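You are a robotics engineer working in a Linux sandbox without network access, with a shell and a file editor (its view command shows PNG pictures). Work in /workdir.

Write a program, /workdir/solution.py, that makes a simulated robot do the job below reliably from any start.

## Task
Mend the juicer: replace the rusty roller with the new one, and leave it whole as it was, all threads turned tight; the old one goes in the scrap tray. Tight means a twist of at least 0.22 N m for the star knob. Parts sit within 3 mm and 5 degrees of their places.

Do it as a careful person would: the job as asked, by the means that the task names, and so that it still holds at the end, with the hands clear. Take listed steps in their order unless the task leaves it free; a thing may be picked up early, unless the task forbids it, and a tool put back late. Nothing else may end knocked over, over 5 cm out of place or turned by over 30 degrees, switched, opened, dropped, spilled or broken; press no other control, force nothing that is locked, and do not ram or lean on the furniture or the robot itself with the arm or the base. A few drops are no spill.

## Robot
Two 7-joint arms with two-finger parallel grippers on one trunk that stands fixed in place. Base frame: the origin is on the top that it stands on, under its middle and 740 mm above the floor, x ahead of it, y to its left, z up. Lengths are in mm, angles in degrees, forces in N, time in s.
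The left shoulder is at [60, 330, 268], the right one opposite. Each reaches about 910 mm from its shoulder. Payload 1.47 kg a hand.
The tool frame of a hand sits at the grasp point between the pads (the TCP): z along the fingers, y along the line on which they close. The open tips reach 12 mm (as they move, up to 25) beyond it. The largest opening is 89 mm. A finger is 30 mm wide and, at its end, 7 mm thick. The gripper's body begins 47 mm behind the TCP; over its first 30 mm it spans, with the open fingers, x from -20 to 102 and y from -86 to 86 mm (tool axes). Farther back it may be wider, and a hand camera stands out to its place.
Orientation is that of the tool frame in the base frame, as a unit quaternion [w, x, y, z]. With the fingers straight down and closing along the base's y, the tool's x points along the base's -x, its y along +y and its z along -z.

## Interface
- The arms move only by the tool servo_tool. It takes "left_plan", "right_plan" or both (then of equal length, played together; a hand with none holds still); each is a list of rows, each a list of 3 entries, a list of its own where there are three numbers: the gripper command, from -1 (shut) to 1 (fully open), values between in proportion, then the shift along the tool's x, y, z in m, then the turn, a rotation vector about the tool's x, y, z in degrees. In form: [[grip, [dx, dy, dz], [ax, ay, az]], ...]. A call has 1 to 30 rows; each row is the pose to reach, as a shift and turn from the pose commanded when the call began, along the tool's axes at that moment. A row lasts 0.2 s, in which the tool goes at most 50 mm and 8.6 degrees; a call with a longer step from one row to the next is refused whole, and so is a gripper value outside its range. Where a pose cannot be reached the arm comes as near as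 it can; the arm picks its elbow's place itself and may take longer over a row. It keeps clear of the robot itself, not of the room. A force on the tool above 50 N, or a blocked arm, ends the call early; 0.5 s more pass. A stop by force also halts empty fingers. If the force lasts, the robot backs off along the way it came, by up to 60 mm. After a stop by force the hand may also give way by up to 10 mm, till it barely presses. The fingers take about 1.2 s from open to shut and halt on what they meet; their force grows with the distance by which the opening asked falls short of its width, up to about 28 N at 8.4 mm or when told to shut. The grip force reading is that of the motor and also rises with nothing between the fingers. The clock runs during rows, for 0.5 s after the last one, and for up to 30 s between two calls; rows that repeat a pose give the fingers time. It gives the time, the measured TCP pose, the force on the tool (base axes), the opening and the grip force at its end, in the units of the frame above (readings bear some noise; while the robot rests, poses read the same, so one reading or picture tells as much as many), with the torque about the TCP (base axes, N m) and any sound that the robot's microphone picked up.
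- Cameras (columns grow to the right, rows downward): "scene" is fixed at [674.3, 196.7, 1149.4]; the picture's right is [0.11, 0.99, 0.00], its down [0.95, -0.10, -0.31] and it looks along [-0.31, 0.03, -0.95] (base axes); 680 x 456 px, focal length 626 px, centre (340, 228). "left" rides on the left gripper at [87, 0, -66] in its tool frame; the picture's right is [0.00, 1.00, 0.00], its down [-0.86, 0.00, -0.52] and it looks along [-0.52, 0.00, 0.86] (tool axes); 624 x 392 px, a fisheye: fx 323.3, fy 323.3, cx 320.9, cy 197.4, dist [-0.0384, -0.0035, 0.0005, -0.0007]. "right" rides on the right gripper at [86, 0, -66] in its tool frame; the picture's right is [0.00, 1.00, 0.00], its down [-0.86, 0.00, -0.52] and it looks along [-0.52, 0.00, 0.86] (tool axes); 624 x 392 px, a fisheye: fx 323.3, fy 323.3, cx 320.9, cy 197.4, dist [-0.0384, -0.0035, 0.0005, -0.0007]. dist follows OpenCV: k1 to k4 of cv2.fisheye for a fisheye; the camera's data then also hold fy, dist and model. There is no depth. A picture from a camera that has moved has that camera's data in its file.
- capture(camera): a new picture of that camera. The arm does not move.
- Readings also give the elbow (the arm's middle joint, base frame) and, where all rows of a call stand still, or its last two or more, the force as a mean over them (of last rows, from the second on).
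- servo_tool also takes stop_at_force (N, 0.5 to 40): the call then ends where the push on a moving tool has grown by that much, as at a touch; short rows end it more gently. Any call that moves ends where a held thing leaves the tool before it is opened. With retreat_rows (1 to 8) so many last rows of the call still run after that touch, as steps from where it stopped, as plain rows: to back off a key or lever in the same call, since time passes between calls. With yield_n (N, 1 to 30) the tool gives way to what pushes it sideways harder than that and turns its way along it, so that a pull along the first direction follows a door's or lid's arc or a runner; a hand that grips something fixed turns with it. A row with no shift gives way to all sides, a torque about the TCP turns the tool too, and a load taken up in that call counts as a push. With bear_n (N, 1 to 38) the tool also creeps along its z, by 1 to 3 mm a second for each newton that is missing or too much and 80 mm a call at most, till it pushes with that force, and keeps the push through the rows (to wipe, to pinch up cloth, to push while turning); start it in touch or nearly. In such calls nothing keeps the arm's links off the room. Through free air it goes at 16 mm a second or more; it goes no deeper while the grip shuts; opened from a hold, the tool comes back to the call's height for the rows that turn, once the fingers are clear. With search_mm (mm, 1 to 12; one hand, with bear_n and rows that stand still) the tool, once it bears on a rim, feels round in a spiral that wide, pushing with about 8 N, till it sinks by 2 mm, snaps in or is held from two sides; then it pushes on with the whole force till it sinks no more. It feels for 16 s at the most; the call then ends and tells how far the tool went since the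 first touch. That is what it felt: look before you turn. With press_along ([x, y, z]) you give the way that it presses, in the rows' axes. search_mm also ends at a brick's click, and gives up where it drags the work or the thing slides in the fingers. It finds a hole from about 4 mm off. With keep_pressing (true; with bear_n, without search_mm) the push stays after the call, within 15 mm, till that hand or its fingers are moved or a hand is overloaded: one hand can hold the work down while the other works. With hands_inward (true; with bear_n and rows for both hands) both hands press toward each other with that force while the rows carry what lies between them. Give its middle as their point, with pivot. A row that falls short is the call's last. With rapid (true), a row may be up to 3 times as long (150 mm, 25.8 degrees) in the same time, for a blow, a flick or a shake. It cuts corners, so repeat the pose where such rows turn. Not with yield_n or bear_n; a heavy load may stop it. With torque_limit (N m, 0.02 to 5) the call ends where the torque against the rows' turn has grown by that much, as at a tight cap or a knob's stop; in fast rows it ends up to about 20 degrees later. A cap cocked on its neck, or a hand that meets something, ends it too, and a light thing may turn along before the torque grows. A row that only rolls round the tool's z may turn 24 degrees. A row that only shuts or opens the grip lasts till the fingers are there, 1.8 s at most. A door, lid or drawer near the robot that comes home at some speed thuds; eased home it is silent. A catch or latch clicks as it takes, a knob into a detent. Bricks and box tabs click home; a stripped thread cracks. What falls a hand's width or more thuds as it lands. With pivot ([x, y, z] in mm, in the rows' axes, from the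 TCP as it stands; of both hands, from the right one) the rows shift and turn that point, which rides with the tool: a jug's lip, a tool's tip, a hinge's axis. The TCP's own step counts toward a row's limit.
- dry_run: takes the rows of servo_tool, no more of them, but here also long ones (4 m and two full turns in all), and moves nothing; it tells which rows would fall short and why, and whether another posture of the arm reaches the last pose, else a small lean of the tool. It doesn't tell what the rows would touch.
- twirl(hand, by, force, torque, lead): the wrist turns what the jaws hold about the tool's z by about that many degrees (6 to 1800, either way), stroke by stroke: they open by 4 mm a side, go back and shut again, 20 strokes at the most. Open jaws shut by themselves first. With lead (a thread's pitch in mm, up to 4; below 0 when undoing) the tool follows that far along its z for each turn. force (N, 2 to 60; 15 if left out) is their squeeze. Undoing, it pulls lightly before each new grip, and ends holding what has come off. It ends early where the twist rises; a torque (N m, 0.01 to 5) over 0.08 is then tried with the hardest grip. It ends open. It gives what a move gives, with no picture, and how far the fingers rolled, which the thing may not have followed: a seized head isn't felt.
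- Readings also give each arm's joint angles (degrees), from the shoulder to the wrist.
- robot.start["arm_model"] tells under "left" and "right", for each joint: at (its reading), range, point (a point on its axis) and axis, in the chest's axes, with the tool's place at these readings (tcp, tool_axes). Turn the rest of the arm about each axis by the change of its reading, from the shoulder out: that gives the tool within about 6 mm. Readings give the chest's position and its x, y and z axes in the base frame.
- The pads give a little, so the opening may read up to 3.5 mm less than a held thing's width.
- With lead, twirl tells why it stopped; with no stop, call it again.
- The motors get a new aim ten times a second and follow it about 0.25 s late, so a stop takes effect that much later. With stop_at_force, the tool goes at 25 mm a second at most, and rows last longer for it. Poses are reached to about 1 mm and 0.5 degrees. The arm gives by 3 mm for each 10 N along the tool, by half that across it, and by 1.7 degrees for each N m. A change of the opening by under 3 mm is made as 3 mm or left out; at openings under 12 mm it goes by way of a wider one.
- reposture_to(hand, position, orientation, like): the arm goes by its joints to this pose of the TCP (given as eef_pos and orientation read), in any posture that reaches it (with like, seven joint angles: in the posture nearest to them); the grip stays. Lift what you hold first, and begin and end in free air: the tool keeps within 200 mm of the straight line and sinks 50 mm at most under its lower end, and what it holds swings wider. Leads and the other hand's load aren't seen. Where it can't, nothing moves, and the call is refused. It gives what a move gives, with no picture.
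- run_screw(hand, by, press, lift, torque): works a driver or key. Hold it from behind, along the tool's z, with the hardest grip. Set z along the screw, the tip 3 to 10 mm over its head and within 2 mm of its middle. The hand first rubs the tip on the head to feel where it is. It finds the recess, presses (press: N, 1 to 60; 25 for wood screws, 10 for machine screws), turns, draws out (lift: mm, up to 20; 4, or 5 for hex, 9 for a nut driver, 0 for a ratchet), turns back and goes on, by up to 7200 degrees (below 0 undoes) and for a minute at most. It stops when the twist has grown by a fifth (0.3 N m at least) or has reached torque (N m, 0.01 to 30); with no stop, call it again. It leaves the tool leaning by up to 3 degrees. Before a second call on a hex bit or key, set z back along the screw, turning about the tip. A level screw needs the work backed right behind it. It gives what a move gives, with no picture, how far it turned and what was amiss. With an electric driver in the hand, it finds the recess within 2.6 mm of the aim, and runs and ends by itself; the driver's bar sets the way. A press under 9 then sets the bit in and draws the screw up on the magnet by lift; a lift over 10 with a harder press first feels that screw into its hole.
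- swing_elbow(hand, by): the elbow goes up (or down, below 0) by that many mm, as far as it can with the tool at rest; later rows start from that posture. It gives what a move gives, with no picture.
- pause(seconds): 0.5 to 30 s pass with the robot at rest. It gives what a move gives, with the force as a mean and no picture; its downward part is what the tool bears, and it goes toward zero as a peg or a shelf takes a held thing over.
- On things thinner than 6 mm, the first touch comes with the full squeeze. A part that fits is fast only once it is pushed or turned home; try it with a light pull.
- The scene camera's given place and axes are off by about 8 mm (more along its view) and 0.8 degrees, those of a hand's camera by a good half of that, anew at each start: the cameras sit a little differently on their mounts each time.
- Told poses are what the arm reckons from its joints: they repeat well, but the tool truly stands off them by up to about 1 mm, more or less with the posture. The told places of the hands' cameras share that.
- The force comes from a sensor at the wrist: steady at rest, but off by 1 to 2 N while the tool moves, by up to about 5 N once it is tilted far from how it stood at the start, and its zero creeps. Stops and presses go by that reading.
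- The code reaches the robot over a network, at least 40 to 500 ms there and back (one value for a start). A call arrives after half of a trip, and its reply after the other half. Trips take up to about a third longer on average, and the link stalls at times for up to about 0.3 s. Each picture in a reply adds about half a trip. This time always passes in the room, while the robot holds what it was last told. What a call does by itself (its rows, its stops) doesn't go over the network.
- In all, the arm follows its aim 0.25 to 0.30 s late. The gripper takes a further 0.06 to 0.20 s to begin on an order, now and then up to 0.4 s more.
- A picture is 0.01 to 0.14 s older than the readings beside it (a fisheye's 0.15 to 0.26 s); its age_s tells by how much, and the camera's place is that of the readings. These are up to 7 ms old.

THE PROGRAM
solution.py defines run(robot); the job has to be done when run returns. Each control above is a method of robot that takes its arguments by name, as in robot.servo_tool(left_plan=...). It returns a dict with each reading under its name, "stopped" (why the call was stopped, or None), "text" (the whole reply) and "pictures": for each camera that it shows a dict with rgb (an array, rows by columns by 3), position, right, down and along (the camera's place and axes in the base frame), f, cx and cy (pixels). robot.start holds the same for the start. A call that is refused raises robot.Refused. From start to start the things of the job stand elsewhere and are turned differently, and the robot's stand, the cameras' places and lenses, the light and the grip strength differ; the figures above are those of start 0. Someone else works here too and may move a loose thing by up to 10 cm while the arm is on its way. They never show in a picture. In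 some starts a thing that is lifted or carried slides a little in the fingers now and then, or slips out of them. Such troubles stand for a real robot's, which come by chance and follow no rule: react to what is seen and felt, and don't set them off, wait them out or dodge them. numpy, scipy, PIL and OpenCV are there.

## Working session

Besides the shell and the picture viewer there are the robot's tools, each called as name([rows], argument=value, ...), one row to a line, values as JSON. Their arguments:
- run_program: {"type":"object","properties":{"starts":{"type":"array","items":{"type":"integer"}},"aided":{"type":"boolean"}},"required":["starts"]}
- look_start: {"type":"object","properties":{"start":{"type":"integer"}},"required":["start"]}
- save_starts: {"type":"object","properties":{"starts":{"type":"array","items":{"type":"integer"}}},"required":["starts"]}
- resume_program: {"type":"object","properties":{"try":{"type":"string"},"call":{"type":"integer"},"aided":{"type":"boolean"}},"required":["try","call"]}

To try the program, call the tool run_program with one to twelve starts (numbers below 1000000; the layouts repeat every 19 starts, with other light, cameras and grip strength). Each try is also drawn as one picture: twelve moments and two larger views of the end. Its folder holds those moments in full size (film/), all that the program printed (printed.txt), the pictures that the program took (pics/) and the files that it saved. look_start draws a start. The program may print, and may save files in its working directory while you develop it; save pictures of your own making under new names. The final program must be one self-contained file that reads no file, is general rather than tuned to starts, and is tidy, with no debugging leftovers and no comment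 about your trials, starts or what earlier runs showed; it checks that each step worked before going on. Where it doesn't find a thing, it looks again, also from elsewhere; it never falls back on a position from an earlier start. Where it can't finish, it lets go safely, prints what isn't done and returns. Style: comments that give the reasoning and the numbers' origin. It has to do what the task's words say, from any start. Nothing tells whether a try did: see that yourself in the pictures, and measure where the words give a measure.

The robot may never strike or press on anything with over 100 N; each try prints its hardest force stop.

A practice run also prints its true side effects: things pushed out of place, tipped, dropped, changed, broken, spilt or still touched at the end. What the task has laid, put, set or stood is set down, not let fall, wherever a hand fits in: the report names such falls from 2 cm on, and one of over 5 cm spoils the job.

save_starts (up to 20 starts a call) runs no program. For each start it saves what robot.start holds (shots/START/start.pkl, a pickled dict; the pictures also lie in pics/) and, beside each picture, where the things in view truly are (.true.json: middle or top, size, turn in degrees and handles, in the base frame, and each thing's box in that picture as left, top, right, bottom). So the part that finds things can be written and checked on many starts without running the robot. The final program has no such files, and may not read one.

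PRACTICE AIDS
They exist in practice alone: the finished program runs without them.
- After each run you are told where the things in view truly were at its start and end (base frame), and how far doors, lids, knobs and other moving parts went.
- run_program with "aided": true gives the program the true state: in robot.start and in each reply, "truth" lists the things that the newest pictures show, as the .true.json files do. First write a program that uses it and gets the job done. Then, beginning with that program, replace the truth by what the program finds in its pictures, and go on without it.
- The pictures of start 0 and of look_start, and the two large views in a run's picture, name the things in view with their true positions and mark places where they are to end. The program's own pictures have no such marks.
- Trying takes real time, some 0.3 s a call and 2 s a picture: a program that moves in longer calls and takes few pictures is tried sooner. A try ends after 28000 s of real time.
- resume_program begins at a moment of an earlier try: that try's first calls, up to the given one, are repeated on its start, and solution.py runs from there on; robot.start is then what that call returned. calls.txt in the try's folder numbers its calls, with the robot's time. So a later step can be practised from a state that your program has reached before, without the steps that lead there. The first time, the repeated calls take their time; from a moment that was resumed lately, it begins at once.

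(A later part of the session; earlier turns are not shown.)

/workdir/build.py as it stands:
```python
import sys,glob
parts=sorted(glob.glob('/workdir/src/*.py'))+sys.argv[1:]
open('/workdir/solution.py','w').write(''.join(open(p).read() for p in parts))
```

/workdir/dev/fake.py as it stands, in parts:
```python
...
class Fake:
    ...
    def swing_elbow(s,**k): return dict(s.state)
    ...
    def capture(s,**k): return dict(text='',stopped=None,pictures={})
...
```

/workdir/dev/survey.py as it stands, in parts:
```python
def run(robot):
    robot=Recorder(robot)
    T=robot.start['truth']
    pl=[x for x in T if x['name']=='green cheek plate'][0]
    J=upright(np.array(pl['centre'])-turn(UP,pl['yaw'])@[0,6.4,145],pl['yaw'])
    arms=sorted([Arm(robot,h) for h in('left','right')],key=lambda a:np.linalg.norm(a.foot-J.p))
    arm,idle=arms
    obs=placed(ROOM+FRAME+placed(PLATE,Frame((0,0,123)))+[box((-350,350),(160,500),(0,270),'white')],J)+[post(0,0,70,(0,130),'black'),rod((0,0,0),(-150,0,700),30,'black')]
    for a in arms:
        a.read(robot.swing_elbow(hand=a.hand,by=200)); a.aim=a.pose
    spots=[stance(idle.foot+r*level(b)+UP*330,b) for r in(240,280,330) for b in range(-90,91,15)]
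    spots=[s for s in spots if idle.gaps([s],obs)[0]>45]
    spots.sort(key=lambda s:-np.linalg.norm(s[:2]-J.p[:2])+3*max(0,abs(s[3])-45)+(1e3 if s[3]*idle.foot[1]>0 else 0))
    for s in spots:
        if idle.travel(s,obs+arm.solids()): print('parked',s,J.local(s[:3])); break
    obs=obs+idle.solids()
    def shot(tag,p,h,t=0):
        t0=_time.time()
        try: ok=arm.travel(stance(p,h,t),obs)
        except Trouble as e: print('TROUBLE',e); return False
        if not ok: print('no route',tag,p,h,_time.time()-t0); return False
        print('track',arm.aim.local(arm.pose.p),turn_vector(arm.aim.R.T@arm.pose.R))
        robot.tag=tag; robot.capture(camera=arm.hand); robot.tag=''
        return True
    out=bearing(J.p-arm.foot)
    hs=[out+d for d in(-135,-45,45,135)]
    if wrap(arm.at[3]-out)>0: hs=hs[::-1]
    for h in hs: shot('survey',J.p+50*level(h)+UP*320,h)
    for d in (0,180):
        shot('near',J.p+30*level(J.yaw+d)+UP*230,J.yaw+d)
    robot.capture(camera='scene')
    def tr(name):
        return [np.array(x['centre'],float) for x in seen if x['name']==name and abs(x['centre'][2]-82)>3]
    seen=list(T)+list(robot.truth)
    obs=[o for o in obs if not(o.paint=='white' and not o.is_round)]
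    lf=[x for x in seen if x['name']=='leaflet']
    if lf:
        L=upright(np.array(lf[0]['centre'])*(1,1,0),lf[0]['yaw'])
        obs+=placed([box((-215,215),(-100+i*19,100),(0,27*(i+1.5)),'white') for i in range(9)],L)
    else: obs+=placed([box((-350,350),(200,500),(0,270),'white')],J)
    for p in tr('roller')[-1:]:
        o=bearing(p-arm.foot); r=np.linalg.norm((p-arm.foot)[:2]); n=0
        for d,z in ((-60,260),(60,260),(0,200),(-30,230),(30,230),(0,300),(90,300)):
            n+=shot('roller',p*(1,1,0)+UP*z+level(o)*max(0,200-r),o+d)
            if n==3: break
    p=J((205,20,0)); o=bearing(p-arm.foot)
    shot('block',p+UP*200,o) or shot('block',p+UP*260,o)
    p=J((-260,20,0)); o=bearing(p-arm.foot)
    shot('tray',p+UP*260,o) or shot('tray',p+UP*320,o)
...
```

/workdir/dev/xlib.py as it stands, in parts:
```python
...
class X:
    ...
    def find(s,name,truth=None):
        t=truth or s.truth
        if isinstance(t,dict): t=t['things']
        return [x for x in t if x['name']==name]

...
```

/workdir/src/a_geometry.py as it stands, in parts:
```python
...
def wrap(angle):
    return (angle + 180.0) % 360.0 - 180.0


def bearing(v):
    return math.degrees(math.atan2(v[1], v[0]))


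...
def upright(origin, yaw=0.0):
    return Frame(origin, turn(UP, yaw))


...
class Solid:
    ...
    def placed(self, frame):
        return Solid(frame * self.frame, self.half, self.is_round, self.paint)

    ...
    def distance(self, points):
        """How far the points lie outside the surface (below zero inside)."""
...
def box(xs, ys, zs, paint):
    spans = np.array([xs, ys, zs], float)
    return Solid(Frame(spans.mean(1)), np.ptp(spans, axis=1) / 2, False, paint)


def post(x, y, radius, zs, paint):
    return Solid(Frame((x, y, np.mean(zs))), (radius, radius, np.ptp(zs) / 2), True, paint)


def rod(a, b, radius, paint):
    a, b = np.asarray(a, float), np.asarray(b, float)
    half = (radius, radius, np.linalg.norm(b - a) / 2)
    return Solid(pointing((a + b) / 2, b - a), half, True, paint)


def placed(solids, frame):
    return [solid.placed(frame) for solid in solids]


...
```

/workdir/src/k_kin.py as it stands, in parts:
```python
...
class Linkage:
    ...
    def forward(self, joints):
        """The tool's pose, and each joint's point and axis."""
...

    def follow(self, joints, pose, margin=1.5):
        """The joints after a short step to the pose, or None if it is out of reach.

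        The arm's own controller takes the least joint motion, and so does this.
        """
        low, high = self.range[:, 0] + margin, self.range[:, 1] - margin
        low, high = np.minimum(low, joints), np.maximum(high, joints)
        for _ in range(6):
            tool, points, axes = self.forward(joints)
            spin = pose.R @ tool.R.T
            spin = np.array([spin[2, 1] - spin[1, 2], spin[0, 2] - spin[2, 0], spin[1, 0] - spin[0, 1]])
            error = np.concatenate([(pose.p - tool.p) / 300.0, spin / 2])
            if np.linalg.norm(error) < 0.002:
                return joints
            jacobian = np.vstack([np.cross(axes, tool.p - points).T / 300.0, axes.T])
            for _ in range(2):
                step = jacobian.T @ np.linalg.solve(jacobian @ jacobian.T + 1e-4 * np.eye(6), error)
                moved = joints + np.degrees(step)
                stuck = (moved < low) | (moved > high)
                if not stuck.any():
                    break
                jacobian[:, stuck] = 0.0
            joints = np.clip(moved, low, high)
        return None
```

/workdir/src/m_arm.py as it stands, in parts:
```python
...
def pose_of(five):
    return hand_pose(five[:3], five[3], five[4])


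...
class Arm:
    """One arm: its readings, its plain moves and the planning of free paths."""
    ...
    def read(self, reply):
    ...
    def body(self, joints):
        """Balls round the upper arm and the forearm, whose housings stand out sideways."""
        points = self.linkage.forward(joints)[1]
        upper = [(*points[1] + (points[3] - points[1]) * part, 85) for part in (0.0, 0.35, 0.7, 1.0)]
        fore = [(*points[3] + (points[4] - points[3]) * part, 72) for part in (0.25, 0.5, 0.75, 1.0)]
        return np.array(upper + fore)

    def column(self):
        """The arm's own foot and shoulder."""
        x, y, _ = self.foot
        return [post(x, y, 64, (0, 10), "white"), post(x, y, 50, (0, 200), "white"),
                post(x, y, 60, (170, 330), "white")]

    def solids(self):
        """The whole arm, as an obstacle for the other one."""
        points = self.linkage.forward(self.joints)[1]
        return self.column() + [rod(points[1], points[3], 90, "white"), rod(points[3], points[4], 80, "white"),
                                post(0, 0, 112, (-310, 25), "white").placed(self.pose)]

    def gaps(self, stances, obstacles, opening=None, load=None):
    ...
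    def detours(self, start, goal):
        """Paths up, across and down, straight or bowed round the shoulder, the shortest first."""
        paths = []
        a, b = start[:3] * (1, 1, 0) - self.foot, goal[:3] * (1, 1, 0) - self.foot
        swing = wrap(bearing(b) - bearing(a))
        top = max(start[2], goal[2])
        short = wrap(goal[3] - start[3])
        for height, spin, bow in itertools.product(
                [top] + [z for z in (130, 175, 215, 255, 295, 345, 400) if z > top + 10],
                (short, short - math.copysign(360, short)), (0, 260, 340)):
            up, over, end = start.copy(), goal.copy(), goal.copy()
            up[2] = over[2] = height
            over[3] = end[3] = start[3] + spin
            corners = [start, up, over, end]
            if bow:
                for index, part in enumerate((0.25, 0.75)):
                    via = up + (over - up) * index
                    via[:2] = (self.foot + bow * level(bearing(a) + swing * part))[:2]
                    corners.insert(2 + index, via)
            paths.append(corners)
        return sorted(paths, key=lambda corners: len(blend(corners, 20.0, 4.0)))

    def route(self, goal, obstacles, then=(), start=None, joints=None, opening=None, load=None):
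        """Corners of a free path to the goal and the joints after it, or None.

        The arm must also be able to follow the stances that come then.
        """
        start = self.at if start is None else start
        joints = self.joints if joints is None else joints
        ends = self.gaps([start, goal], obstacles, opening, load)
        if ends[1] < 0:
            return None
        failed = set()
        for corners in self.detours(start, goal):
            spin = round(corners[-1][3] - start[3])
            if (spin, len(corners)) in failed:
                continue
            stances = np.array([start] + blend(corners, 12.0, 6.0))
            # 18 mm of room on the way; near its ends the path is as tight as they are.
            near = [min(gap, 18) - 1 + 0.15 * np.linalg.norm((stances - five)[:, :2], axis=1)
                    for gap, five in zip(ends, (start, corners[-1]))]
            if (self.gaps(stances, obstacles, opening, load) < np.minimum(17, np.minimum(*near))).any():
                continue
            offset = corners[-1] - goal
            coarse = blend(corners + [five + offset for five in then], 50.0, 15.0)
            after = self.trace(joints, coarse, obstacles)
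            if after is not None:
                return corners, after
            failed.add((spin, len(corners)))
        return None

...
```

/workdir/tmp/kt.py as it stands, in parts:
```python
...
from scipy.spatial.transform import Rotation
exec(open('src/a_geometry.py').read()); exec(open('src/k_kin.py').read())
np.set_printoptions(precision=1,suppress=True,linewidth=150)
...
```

```bash
cd /workdir && python3 - <<'E'
s=open('dev/survey.py').read()
s=s.replace("+[box((-350,350),(160,500),(0,270),'white')],J)",",J)")
s=s.replace("    for a in arms:\n","""    def leaf(seen):
        lf=[x for x in seen if x['name']=='leaflet']
        if not lf: return placed([box((-20,350),(230,500),(0,270),'white')],J)
        L=upright(np.array(lf[0]['centre'])*(1,1,0),lf[0]['yaw'])
        return placed([box((-215,215),(-100+i*19,100),(0,27*(i+1.5)),'white') for i in range(9)],L)
    obs+=leaf(T)
    for a in arms:
""",1)
i=s.index("    lf=[x for x in seen if x['name']=='leaflet']\n    if lf:"); j=s.index("    for p in tr('roller')")
s=s[:i]+"    obs+=leaf(seen)\n"+s[j:]
s=s.replace("(-135,-45,45,135)","(-110,-35,35,110)").replace("UP*320,h)\n    for d in (0,180):\n        shot","UP*300,h)\n    for d in (0,180):\n        if abs(wrap(J.yaw+d-out))<140: shot")
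s=s.replace("    robot.capture(camera='scene')\n","    robot.capture(camera='scene')\n    arm.read(robot.swing_elbow(hand=arm.hand,by=200)); arm.aim=arm.pose\n")
open('dev/survey.py','w').write(s)
E
python3 build.py dev/rec.py dev/survey.py; python3 dev/fake.py $(seq 0 18) | grep -v '^track\|^small\|  #' ; rm -f log.pkl
```

```text
===== 0
parked [ 379. -245.  330.   15.    0.] [-355. -381.  330.]
no route tray [163. 106. 260.] -65.40537280077778 0.07043743133544922
===== 1
parked [ 230. -160.  330.   45.    0.] [301. 286. 330.]
no route survey [267. 212. 300.] -57.713275553323165 0.05420565605163574
no route survey [289. 265. 300.] 12.286724446676835 0.054811954498291016
no route survey [243. 304. 300.] 87.28672444667683 0.05028343200683594
no route near [219. 233. 230.] -135.0 0.047859907150268555
no route near [262. 276. 230.] 45.0 0.060025930404663086
no route roller [-52. 164. 260.] -183.96216118655335 0.07106876373291016
no route roller [-52. 164. 200.] -123.96216118655335 0.1565561294555664
no route roller [-52. 164. 230.] -153.96216118655335 0.15359759330749512
no route roller [-52. 164. 230.] -93.96216118655335 0.15320587158203125
no route block [110.  95. 200.] -78.02213066405092 0.12709975242614746
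no route block [110.  95. 260.] -78.02213066405092 0.1174614429473877
===== 2
parked [ 268. -210.  330.   30.    0.] [359. 298. 330.]
no route survey [342. 215. 300.] -51.6755514803862 0.05224132537841797
no route survey [359. 270. 300.] 18.324448519613803 0.05011177062988281
no route survey [309. 304. 300.] 93.32444851961381 0.04721641540527344
no route near [290. 233. 230.] -135.0 0.04203987121582031
no route near [333. 276. 230.] 45.0 0.05528616905212402
no route roller [105.  10. 260.] -141.95265509360775 0.05590224266052246
no route roller [105.  10. 260.] -21.95265509360773 0.06454920768737793
no route roller [105.  10. 200.] -81.95265509360773 0.06764864921569824
no route roller [105.  10. 230.] -111.95265509360773 0.06725478172302246
no route roller [105.  10. 230.] -51.95265509360773 0.06556034088134766
no route roller [105.  10. 300.] -81.95265509360773 0.05970144271850586
no route block [181.  95. 200.] -62.727296530468415 0.040299415588378906
no route block [181.  95. 260.] -62.727296530468415 0.03848600387573242
no route tray [509. 424. 260.] 11.844019903696426 0.07228755950927734
no route tray [509. 424. 320.] 11.844019903696426 0.07473421096801758
===== 3
parked [ 390. -330.  330.    0.    0.] [-408. -499.  330.]
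no route survey [364. 280. 300.] -38.94657833061394 0.04930424690246582
no route near [304. 290. 230.] 225.0 0.04918026924133301
no route roller [213. 458. 200.] 40.02912148013273 0.0007228851318359375
no route roller [213. 458. 230.] 10.02912148013273 0.000659942626953125
no route roller [213. 458. 230.] 70.02912148013273 0.0006444454193115234
no route tray [128. 142. 260.] -70.21612750773369 0.06765222549438477
===== 4
parked [258. 132. 330. -45.   0.] [-361.  286.  330.]
no route survey [ 352. -296.  300.] 36.02182827395423 0.051966190338134766
===== 5
parked [258. 132. 330. -45.   0.] [-361.  286.  330.]
no route survey [ 352. -296.  300.] 36.044598819882445 0.04866600036621094
===== 6
parked [258. 132. 330. -45.   0.] [-361.  286.  330.]
no route survey [ 352. -296.  300.] 36.04501417347465 0.05150794982910156
no route near [ 333. -347.  230.] -45.0 0.05141806602478027
no route tray [ 142. -128.  260.] 68.0270660943414 0.07024312019348145
===== 7
parked [ 230. -160.  330.   45.    0.] [301. 286. 330.]
no route survey [267. 212. 300.] -57.66371939198257 0.053663015365600586
no route survey [289. 265. 300.] 12.336280608017432 0.05526590347290039
no route survey [243. 304. 300.] 87.33628060801743 0.04999351501464844
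no route near [219. 233. 230.] -135.0 0.04781651496887207
no route near [262. 276. 230.] 45.0 0.05754518508911133
no route roller [184.   5. 260.] -129.06656044189432 0.0008099079132080078
no route roller [184.   5. 260.] -9.066560441894325 0.0007455348968505859
no route roller [184.   5. 200.] -69.06656044189432 0.0007188320159912109
no route roller [184.   5. 230.] -99.06656044189432 0.0007200241088867188
no route roller [184.   5. 230.] -39.066560441894325 0.0007312297821044922
no route roller [184.   5. 300.] -69.06656044189432 0.0007262229919433594
no route roller [184.   5. 300.] 20.933439558105675 0.0007138252258300781
no route block [110.  95. 200.] -77.97044012076044 0.06215238571166992
Traceback (most recent call last):
  File "/workdir/dev/fake.py", line 31, in <module>
    print('=====',i); S.run(Fake(int(i)))
                      ~~~~~^^^^^^^^^^^^^^
  File "/workdir/solution.py", line 586, in run
    shot('block',p+UP*200,o) or shot('block',p+UP*260,o)
                                ~~~~^^^^^^^^^^^^^^^^^^^^
  File "/workdir/solution.py", line 561, in shot
    try: ok=arm.travel(stance(p,h,t),obs)
            ~~~~~~~~~~^^^^^^^^^^^^^^^^^^^
  File "/workdir/solution.py", line 501, in travel
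    self.move(*found[0][1:], step=30.0 if self.load else 45.0)
    ~~~~~~~~~^^^^^^^^^^^^^^^^^^^^^^^^^^^^^^^^^^^^^^^^^^^^^^^^^
  File "/workdir/solution.py", line 391, in move
    stopped = self.play(stances)
  File "/workdir/solution.py", line 376, in play
    stopped = self.call(self.rows(part), part[-1], **options)
  File "/workdir/solution.py", line 360, in call
    reply = self.robot.servo_tool(**{f"{self.hand}_plan": rows}, **options)
  File "/workdir/solution.py", line 521, in call
    rep=fn(**k)
  File "/workdir/dev/fake.py", line 22, in servo_tool
    q2=s.K[h].follow(q,Q,0.0); assert q2 is not None,'unreachable'; q=q2
                                      ^^^^^^^^^^^^^^
AssertionError: unreachable
```

```bash
cd /workdir && cat > tmp/why.py <<'E'
import sys; sys.path.insert(0,'/workdir/dev')
import fake, numpy as np
S=fake.S
old=S.Arm.trace
def tr(self,joints,stances,obs):
    r=old(self,joints,stances,obs)
    if r is None:
        q=joints; why=''
        for five in stances:
            q2=self.linkage.follow(q,S.pose_of(five))
            if q2 is None: why=f'ik {q.round()} {five.round()}'; break
            q=q2; b=self.body(q)[1:]
            g=np.array([o.distance(b[:,:3])-b[:,3] for o in obs])
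            if g.min()<10: i,j=np.unravel_index(g.argmin(),g.shape); why=f'gap {g.min():.0f} obs {i} {obs[i].paint} ball {j} {b[j].round()} q {q.round()}'; break
        print('   fail',why)
    return r
S.Arm.trace=tr
import io,contextlib
for i in sys.argv[1:]:
    f=io.StringIO()
    with contextlib.redirect_stdout(f):
        try: S.run(fake.Fake(int(i)))
        except AssertionError as e: print('ASSERT',e)
    print('\n'.join(l[:70]+l[l.find('q=['):] if l.startswith('  #') else l for l in f.getvalue().split('\n') if not l.startswith(('track','small')))[:3000])
E
python3 tmp/why.py 1; python3 - <<'E'
import pickle,glob,numpy as np
np.set_printoptions(precision=0,suppress=True,linewidth=170)
for i in sorted(int(p.split('/')[-1]) for p in glob.glob('/workdir/shots/*')):
    S=pickle.load(open(f'/workdir/shots/{i}/start.pkl','rb'))
    print(i,*[f"{np.array(S[h+'_eef_pos'])} {np.array(S[h+'_joint angles'])} el {np.array(S[h+'_elbow'])} |" for h in('left','right')])
E
```

```text
  #1 t=0.0  l n=0 {'by': 200} p=[329. 430. 392.] h=-179.9 ti=0.0 F=[ 0q=[-54 -39  21 121  13  96 144]
  #2 t=0.0  r n=0 {'by': 200} p=[390.  31. 420.] h=-179.9 ti=0.0 F=[ 0q=[  39    6   10   78   -1   96 -132]
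  #4 t=4.9 travel/move r n=20  p=[ 230. -160.  338.] h=45.0 ti=0.0 F=[q=[ 21 -49  14 137  11  92 -14]
  #5 t=6.2 travel/move r n=2  p=[ 230. -160.  330.] h=45.0 ti=0.0 F=[ q=[ 21 -50  15 138  11  91 -15]
parked [ 230. -160.  330.   45.    0.] [301. 286. 330.]
   fail gap 8 obs 16 black ball 2 [-59. 118. 440.  85.] q [-56. -64.  24. 127.  23. 113. 173.]
  #7 t=10.3 shot/travel/move l n=16  p=[207. 218. 300.] h=-132.7 ti=0.q=[ -81 -104   23  139   37  140  170]
  #8 capture {'camera': 'left'} shott
   fail gap -4 obs 12 steel ball 1 [181. 167. 220.  85.] q [-125. -113.    9.  129.   27.  163.  170.]
   fail gap -8 obs 16 black ball 2 [ 52.  34. 243.  85.] q [ -84. -104.   26.  135.   44.  142.  173.]
   fail gap -44 obs 16 black ball 2 [  6.  38. 256.  85.] q [ -75. -101.   25.  140.   38.  136.  161.]
   fail gap -8 obs 16 black ball 2 [ 52.  34. 243.  85.] q [ -84. -104.   26.  135.   44.  142.  173.]
no route survey [267. 212. 300.] -57.713275553323165 0.05636143684387207
   fail gap -0 obs 12 steel ball 1 [174. 162. 223.  85.] q [-122. -113.   10.  132.   27.  158.  170.]
   fail gap -5 obs 16 black ball 2 [ 54.  33. 247.  85.] q [ -84. -103.   27.  135.   44.  141.  173.]
   fail gap -42 obs 16 black ball 2 [  9.  37. 258.  85.] q [ -76. -101.   26.  140.   38.  136.  161.]
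   fail gap -5 obs 16 black ball 2 [ 54.  33. 247.  85.] q [ -84. -103.   27.  135.   44.  141.  173.]
no route survey [289. 265. 300.] 12.286724446676835 0.05710005760192871
   fail gap -42 obs 16 black ball 2 [  9.  37. 260.  85.] q [ -76. -101.   25.  140.   37.  135.  160.]
   fail gap -4 obs 16 black ball 2 [ 56.  33. 248.  85.] q [ -85. -103.   27.  136.   44.  140.  173.]
   fail gap 4 obs 12 steel ball 1 [167. 157. 224.  85.] q [-120. -112.   10.  134.   24.  156.  170.]
   fail gap -4 obs 16 black ball 2 [ 56.  33. 248.  85.] q [ -85. -103.   27.  136.   44.  140.  173.]
no route survey [243. 304. 300.] 87.28672444667683 0.053101301193237305
   fail gap -19 obs 16 black ball 2 [ 37.  34. 255.  85.] q [ -81. -102.   25.  140.   37.  137.  167.]
   fail gap 4 obs 16 black ball 2 [ 66.  34. 237.  85.] q [ -87. -105.   25.  135.   43.  144.  171.]
   fail gap 3 obs 12 steel ball 1 [165. 156. 222.  85.] q [-120. -113.    8.  133.   22.  158.  169.]
   fail gap 4 obs 16 black ball 2 [ 66.  34. 237.  85.] q [ -87. -105.   25.  135.   43.  144.  171.]
no route near [219. 233. 230.] -135.0 0.05088067054748535
   fail gap 1 obs 12 steel ball 1 [171. 160. 223.  85.] q [-121. -113.   10.  133.   25.  157.  170.]
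   fail gap -42 obs 16 black ball 2 [  9.  37. 258.  85.] q [ -76. -101.   25.  140.   37.  136.  161.]
   fail gap -5 obs 16 black ball 2 [ 54.  33. 247.  85.] q [ -84. -103.   27.  135.   44.  141.  173.]
   fail gap -5 obs 16 black ball 2 [ 54.  33. 247.  85.
0 [348. 435. 345.] [-47. -36.  19. 127.  11.  87. 148.] el [-17. 223. 535.] | [ 550. -330.  357.] [ -67.   50.  108.   89.  -48.  104. -146.] el [ 191. -506.  470.] |
1 [329. 430. 392.] [-54. -39.  21. 121.  13.  96. 144.] el [-10. 201. 527.] | [390.  31. 420.] [  39.    6.   10.   78.   -1.   96. -132.] el [ 117. -273.  555.] |
2 [418. 442. 441.] [-74. -24.  41.  98.  16. 100. 147.] el [ 71. 242. 552.] | [392.   1. 412.] [  41.    0.    4.   86.   -0.   94. -135.] el [  99. -291.  561.] |
3 [283. 411. 442.] [-56. -44.  17. 115.  12. 108. 141.] el [-21. 184. 514.] | [318.  33. 429.] [  50.   -3.    4.   87.    0.   96. -126.] el [  81. -299.  563.] |
4 [389. -43. 322.] [  43.    4.    6.   97.   -0.   79. -131.] el [108. 278. 557.] | [ 437. -462.  374.] [-56. -17.  30. 108.   9.  87. 153.] el [  57. -278.  561.] |
5 [318. -41. 412.] [  44.   -3.   10.   90.    0.   93. -125.] el [ 80. 298. 563.] | [ 329. -461.  438.] [-56. -33.  18. 110.  10. 101. 142.] el [   9. -225.  542.] |
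6 [463. -11. 345.] [  31.   10.   11.   85.   -2.   84. -138.] el [143. 269. 547.] | [ 331. -500.  359.] [-58. -32.  18. 123.   9.  88. 138.] el [  13. -225.  543.] |
7 [308. 393. 379.] [-54. -47.  22. 126.  16.  98. 144.] el [-31. 171. 503.] | [463.   4. 348.] [  29.   10.   12.   86.   -2.   85. -139.] el [ 141. -272.  549.] |
8 [392. -20. 362.] [  34.    1.   13.   94.   -0.   85. -133.] el [101. 289. 560.] | [ 342. -417.  383.] [-55. -39.  24. 121.  15.  95. 145.] el [  -6. -197.  526.] |
9 [319. -25. 378.] [  46.   -7.    8.  100.    1.   87. -127.] el [ 67. 313. 565.] | [ 351. -512.  353.] [-58. -28.  20. 121.   9.  86. 139.] el [  25. -241.  550.] |
10 [319. -27. 391.] [  45.   -6.    8.   97.    1.   89. -127.] el [ 69. 310. 565.] | [ 398. -512.  365.] [-65. -21.  29. 112.  10.  86. 142.] el [  57. -263.  558.] |
11 [320. -16. 445.] [  48.   -4.    4.   86.    0.   98. -127.] el [ 76. 306. 564.] | [ 328. -443.  413.] [-55. -36.  19. 116.  11.  99. 143.] el [  -3. -211.  534.] |
12 [427. 496. 350.] [-58. -17.  28. 112.   8.  83. 148.] el [ 59. 282. 562.] | [386.  69. 348.] [  47.    8.    4.   88.   -1.   84. -129.] el [ 119. -261.  552.] |
13 [375. 420. 400.] [-60. -33.  29. 114.  16.  96. 146.] el [ 22. 212. 539.] | [320.  18. 437.] [  48.   -5.    5.   88.    0.   97. -127.] el [  76. -306.  564.] |
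14 [463.  -8. 364.] [  32.   10.    9.   82.   -2.   88. -139.] el [144. 268. 547.] | [ 400. -424.  377.] [-55. -28.  29. 115.  13.  90. 151.] el [  25. -237.  549.] |
15 [348. 492. 352.] [-51. -30.  16. 123.   8.  86. 142.] el [  6. 241. 547.] | [318.  43. 433.] [  51.   -1.    4.   84.    0.   97. -125.] el [  86. -292.  562.] |
16 [319. 423. 377.] [-53. -42.  20. 125.  13.  95. 143.] el [-21. 192. 519.] | [391.  29. 367.] [  43.    2.    4.   91.   -0.   86. -132.] el [ 105. -282.  558.] |
17 [335. 415. 366.] [-54. -41.  23. 126.  15.  93. 145.] el [-15. 192. 521.] | [392.   2. 382.] [  39.   -1.    6.   92.    0.   88. -135.] el [  94. -295.  562.] |
18 [410. 467. 416.] [-58. -20.  28. 104.  10.  95. 149.] el [ 50. 267. 559.] | [320.  28. 446.] [  50.   -3.    4.   84.    0.   99. -126.] el [  82. -298.  563.] |
19 [346. 397. 398.] [-43. -36.  19. 119.  11.  96. 153.] el [-26. 226. 533.] | [ 434. -330.  357.] [  71.  -38.  -49.  114.  -28.   92. -153.] el [  47. -486.  521.] |
23 [391. -23. 410.] [  40.    4.    7.   83.   -0.   94. -133.] el [110. 279. 557.] | [ 412. -503.  423.] [-63. -16.  29.  99.   8.  95. 146.] el [  65. -285.  562.] |
24 [392.  -9. 399.] [  39.    1.    7.   87.   -0.   92. -134.] el [101. 289. 560.] | [ 331. -503.  360.] [-58. -32.  18. 123.   9.  88. 137.] el [  13. -226.  543.] |
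26 [387. 538. 368.] [-62. -19.  24. 111.   8.  86. 140.] el [ 55. 276. 561.] | [316.  55. 402.] [  52.   -1.    5.   90.    0.   92. -124.] el [  85. -292.  562.] |
27 [392. -11. 376.] [  34.    0.   12.   92.   -0.   87. -134.] el [ 98. 292. 561.] | [ 386. -419.  354.] [-56. -32.  29. 121.  15.  88. 149.] el [  15. -219.  540.] |
28 [391.  -7. 408.] [  41.    1.    5.   86.   -0.   93. -134.] el [101. 289. 560.] | [ 376. -441.  362.] [-58. -32.  28. 120.  14.  89. 146.] el [  19. -219.  541.] |
36 [362. 425. 350.] [-42. -33.  17. 126.   9.  86. 152.] el [-18. 239. 541.] | [385.  73. 382.] [  47.    9.    5.   80.   -1.   90. -128.] el [ 125. -254.  549.] |
43 [462. -21. 344.] [  32.   12.   10.   84.   -2.   85. -137.] el [148. 263. 545.] | [ 320. -415.  381.] [-52. -42.  20. 124.  14.  96. 145.] el [ -24. -192.  518.] |
62 [456. -80. 365.] [  43.   21.    4.   67.   -2.   92. -133.] el [170. 223. 523.] | [ 390. -427.  449.] [-55. -25.  27. 101.  11. 101. 152.] el [  34. -251.  554.] |
```

```bash
cd /workdir && python3 - <<'E'
s=open('src/k_kin.py').read()
i=s.index("    def follow(")
s=s[:i]+'''    def follow(self, joints, pose):
        """The joints after a short step to the pose, or None if it is out of reach.

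        The arm's own controller takes the least joint motion, and so does this.
        """
        for _ in range(7):
            tool, points, axes = self.forward(joints)
            spin = pose.R @ tool.R.T
            spin = np.array([spin[2, 1] - spin[1, 2], spin[0, 2] - spin[2, 0], spin[1, 0] - spin[0, 1]])
            error = np.concatenate([(pose.p - tool.p) / 300.0, spin / 2])
            if np.linalg.norm(error) < 0.002:
                inside = (joints > self.range[:, 0] + 3) & (joints < self.range[:, 1] - 3)
                return joints if inside.all() else None
            jacobian = np.vstack([np.cross(axes, tool.p - points).T / 300.0, axes.T])
            step = jacobian.T @ np.linalg.solve(jacobian @ jacobian.T + 1e-4 * np.eye(6), error)
            joints = joints + np.degrees(step)
        return None
'''
open('src/k_kin.py','w').write(s)
s=open('src/m_arm.py').read()
s=s.replace('''        short = wrap(goal[3] - start[3])
        for height, spin, bow in itertools.product(
                [top] + [z for z in (130, 175, 215, 255, 295, 345, 400) if z > top + 10],
                (short, short - math.copysign(360, short)), (0, 260, 340)):
''','''        # The wrist's stop lies where the camera faces the shoulder; the turn must not pass there.
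        spin = wrap(goal[3] - bearing(b)) - wrap(start[3] - bearing(a)) + swing
        heights = [top] + [z for z in (130, 175, 215, 255, 295, 345, 400) if z > top + 10]
        for height, bow in itertools.product(heights, (0, 260, 340)):
''')
s=s.replace('''        failed = set()
        for corners in self.detours(start, goal):
            spin = round(corners[-1][3] - start[3])
            if (spin, len(corners)) in failed:
                continue
''','''        tries = 0
        for corners in self.detours(start, goal):
''')
s=s.replace('''            failed.add((spin, len(corners)))
''','''            tries += 1
            if tries == 5:
                break
''')
open('src/m_arm.py','w').write(s)
s=open('dev/fake.py').read().replace("follow(q,Q,0.0)","follow(q,Q)"); open('dev/fake.py','w').write(s)
E
python3 build.py dev/rec.py dev/survey.py; python3 dev/fake.py $(seq 0 18) | grep -v '^track\|^small\|  #' ; rm -f log.pkl
```

```text
===== 0
parked [ 390. -330.  330.    0.    0.] [-407. -449.  330.]
===== 1
parked [ 230. -160.  330.   45.    0.] [301. 286. 330.]
===== 2
parked [ 268. -210.  330.   30.    0.] [359. 298. 330.]
===== 3
parked [ 390. -330.  330.    0.    0.] [-408. -499.  330.]
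no route roller [213. 458. 200.] 40.02912148013273 0.0006995201110839844
no route roller [213. 458. 230.] 10.02912148013273 0.0006570816040039062
no route roller [213. 458. 230.] 70.02912148013273 0.000644683837890625
===== 4
parked [258. 132. 330. -45.   0.] [-361.  286.  330.]
===== 5
parked [258. 132. 330. -45.   0.] [-361.  286.  330.]
===== 6
parked [258. 132. 330. -45.   0.] [-361.  286.  330.]
===== 7
parked [ 230. -160.  330.   45.    0.] [301. 286. 330.]
no route roller [184.   5. 260.] -129.06656044189432 0.0007593631744384766
no route roller [184.   5. 260.] -9.066560441894325 0.0007116794586181641
no route roller [184.   5. 200.] -69.06656044189432 0.0007135868072509766
no route roller [184.   5. 230.] -99.06656044189432 0.0007233619689941406
no route roller [184.   5. 230.] -39.066560441894325 0.0007190704345703125
no route roller [184.   5. 300.] -69.06656044189432 0.0007026195526123047
no route roller [184.   5. 300.] 20.933439558105675 0.0007069110870361328
===== 8
parked [258. 132. 330. -45.   0.] [-361.  286.  330.]
===== 9
parked [258. 132. 330. -45.   0.] [-361.  286.  330.]
===== 10
parked [258. 132. 330. -45.   0.] [-361.  286.  330.]
===== 11
parked [258. 132. 330. -45.   0.] [-361.  286.  330.]
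===== 12
parked [ 268. -210.  330.   30.    0.] [359. 298. 330.]
===== 13
parked [ 268. -210.  330.   30.    0.] [359. 298. 330.]
===== 14
parked [258. 132. 330. -45.   0.] [-361.  286.  330.]
===== 15
parked [ 230. -160.  330.   45.    0.] [301. 286. 330.]
===== 16
parked [ 230. -160.  330.   45.    0.] [301. 286. 330.]
===== 17
parked [ 268. -210.  330.   30.    0.] [359. 297. 330.]
===== 18
parked [ 230. -160.  330.   45.    0.] [301. 286. 330.]
```

```bash
cd /workdir && python3 - <<'E'
s=open('src/m_arm.py').read()
s=s.replace('''        return self.column() + [rod(points[1], points[3], 90, "white"), rod(points[3], points[4], 80, "white"),
                                post(0, 0, 112, (-310, 25), "white").placed(self.pose)]
''','''        hand = [post(0, 0, max(60, self.opening), (-310, 25), "white"),
                box((0, 112), (-25, 25), (-115, -60), "black")]
        links = [rod(points[1], points[3], 90, "white"), rod(points[3], points[4], 80, "white")]
        return self.column() + links + placed(hand, self.pose)
''')
open('src/m_arm.py','w').write(s)
s=open('dev/survey.py').read()
s=s.replace("r in(240,280,330)","r in(200,240,280,330)").replace("    for s in spots:\n","    idle.jaws=0\n    for s in spots:\n").replace("UP*330,b)","UP*330,b+30*np.sign(idle.foot[1]))")
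s=s.replace("3*max(0,abs(s[3])-45)+(1e3 if s[3]*idle.foot[1]>0 else 0))","(1e3 if bearing(s[:3]-idle.foot)*np.sign(idle.foot[1])>20 or abs(bearing(s[:3]-idle.foot))>61 else 0))")
open('dev/survey.py','w').write(s)
E
python3 build.py dev/rec.py dev/survey.py; python3 dev/fake.py 0 3 1 2 7 4 8 | grep -v '^track\|^small\|  #' ; rm -f log.pkl
```

```text
===== 0
parked [ 390. -330.  330.  -30.    0.] [-407. -449.  330.]
===== 3
parked [ 379. -416.  330.  -45.    0.] [-477. -552.  330.]
no route roller [213. 458. 200.] 40.02912148013273 0.0008187294006347656
no route roller [213. 458. 230.] 10.02912148013273 0.0006823539733886719
no route roller [213. 458. 230.] 70.02912148013273 0.0006473064422607422
===== 1
parked [ 202. -188.  330.   15.    0.] [341. 286. 330.]
===== 2
parked [ 253. -278.  330.  -15.    0.] [418. 336. 330.]
===== 7
parked [ 201. -189.  330.   15.    0.] [341. 286. 330.]
===== 4
parked [258. 132. 330. -15.   0.] [-361.  286.  330.]
===== 8
parked [258. 132. 330. -15.   0.] [-361.  286.  330.]
```

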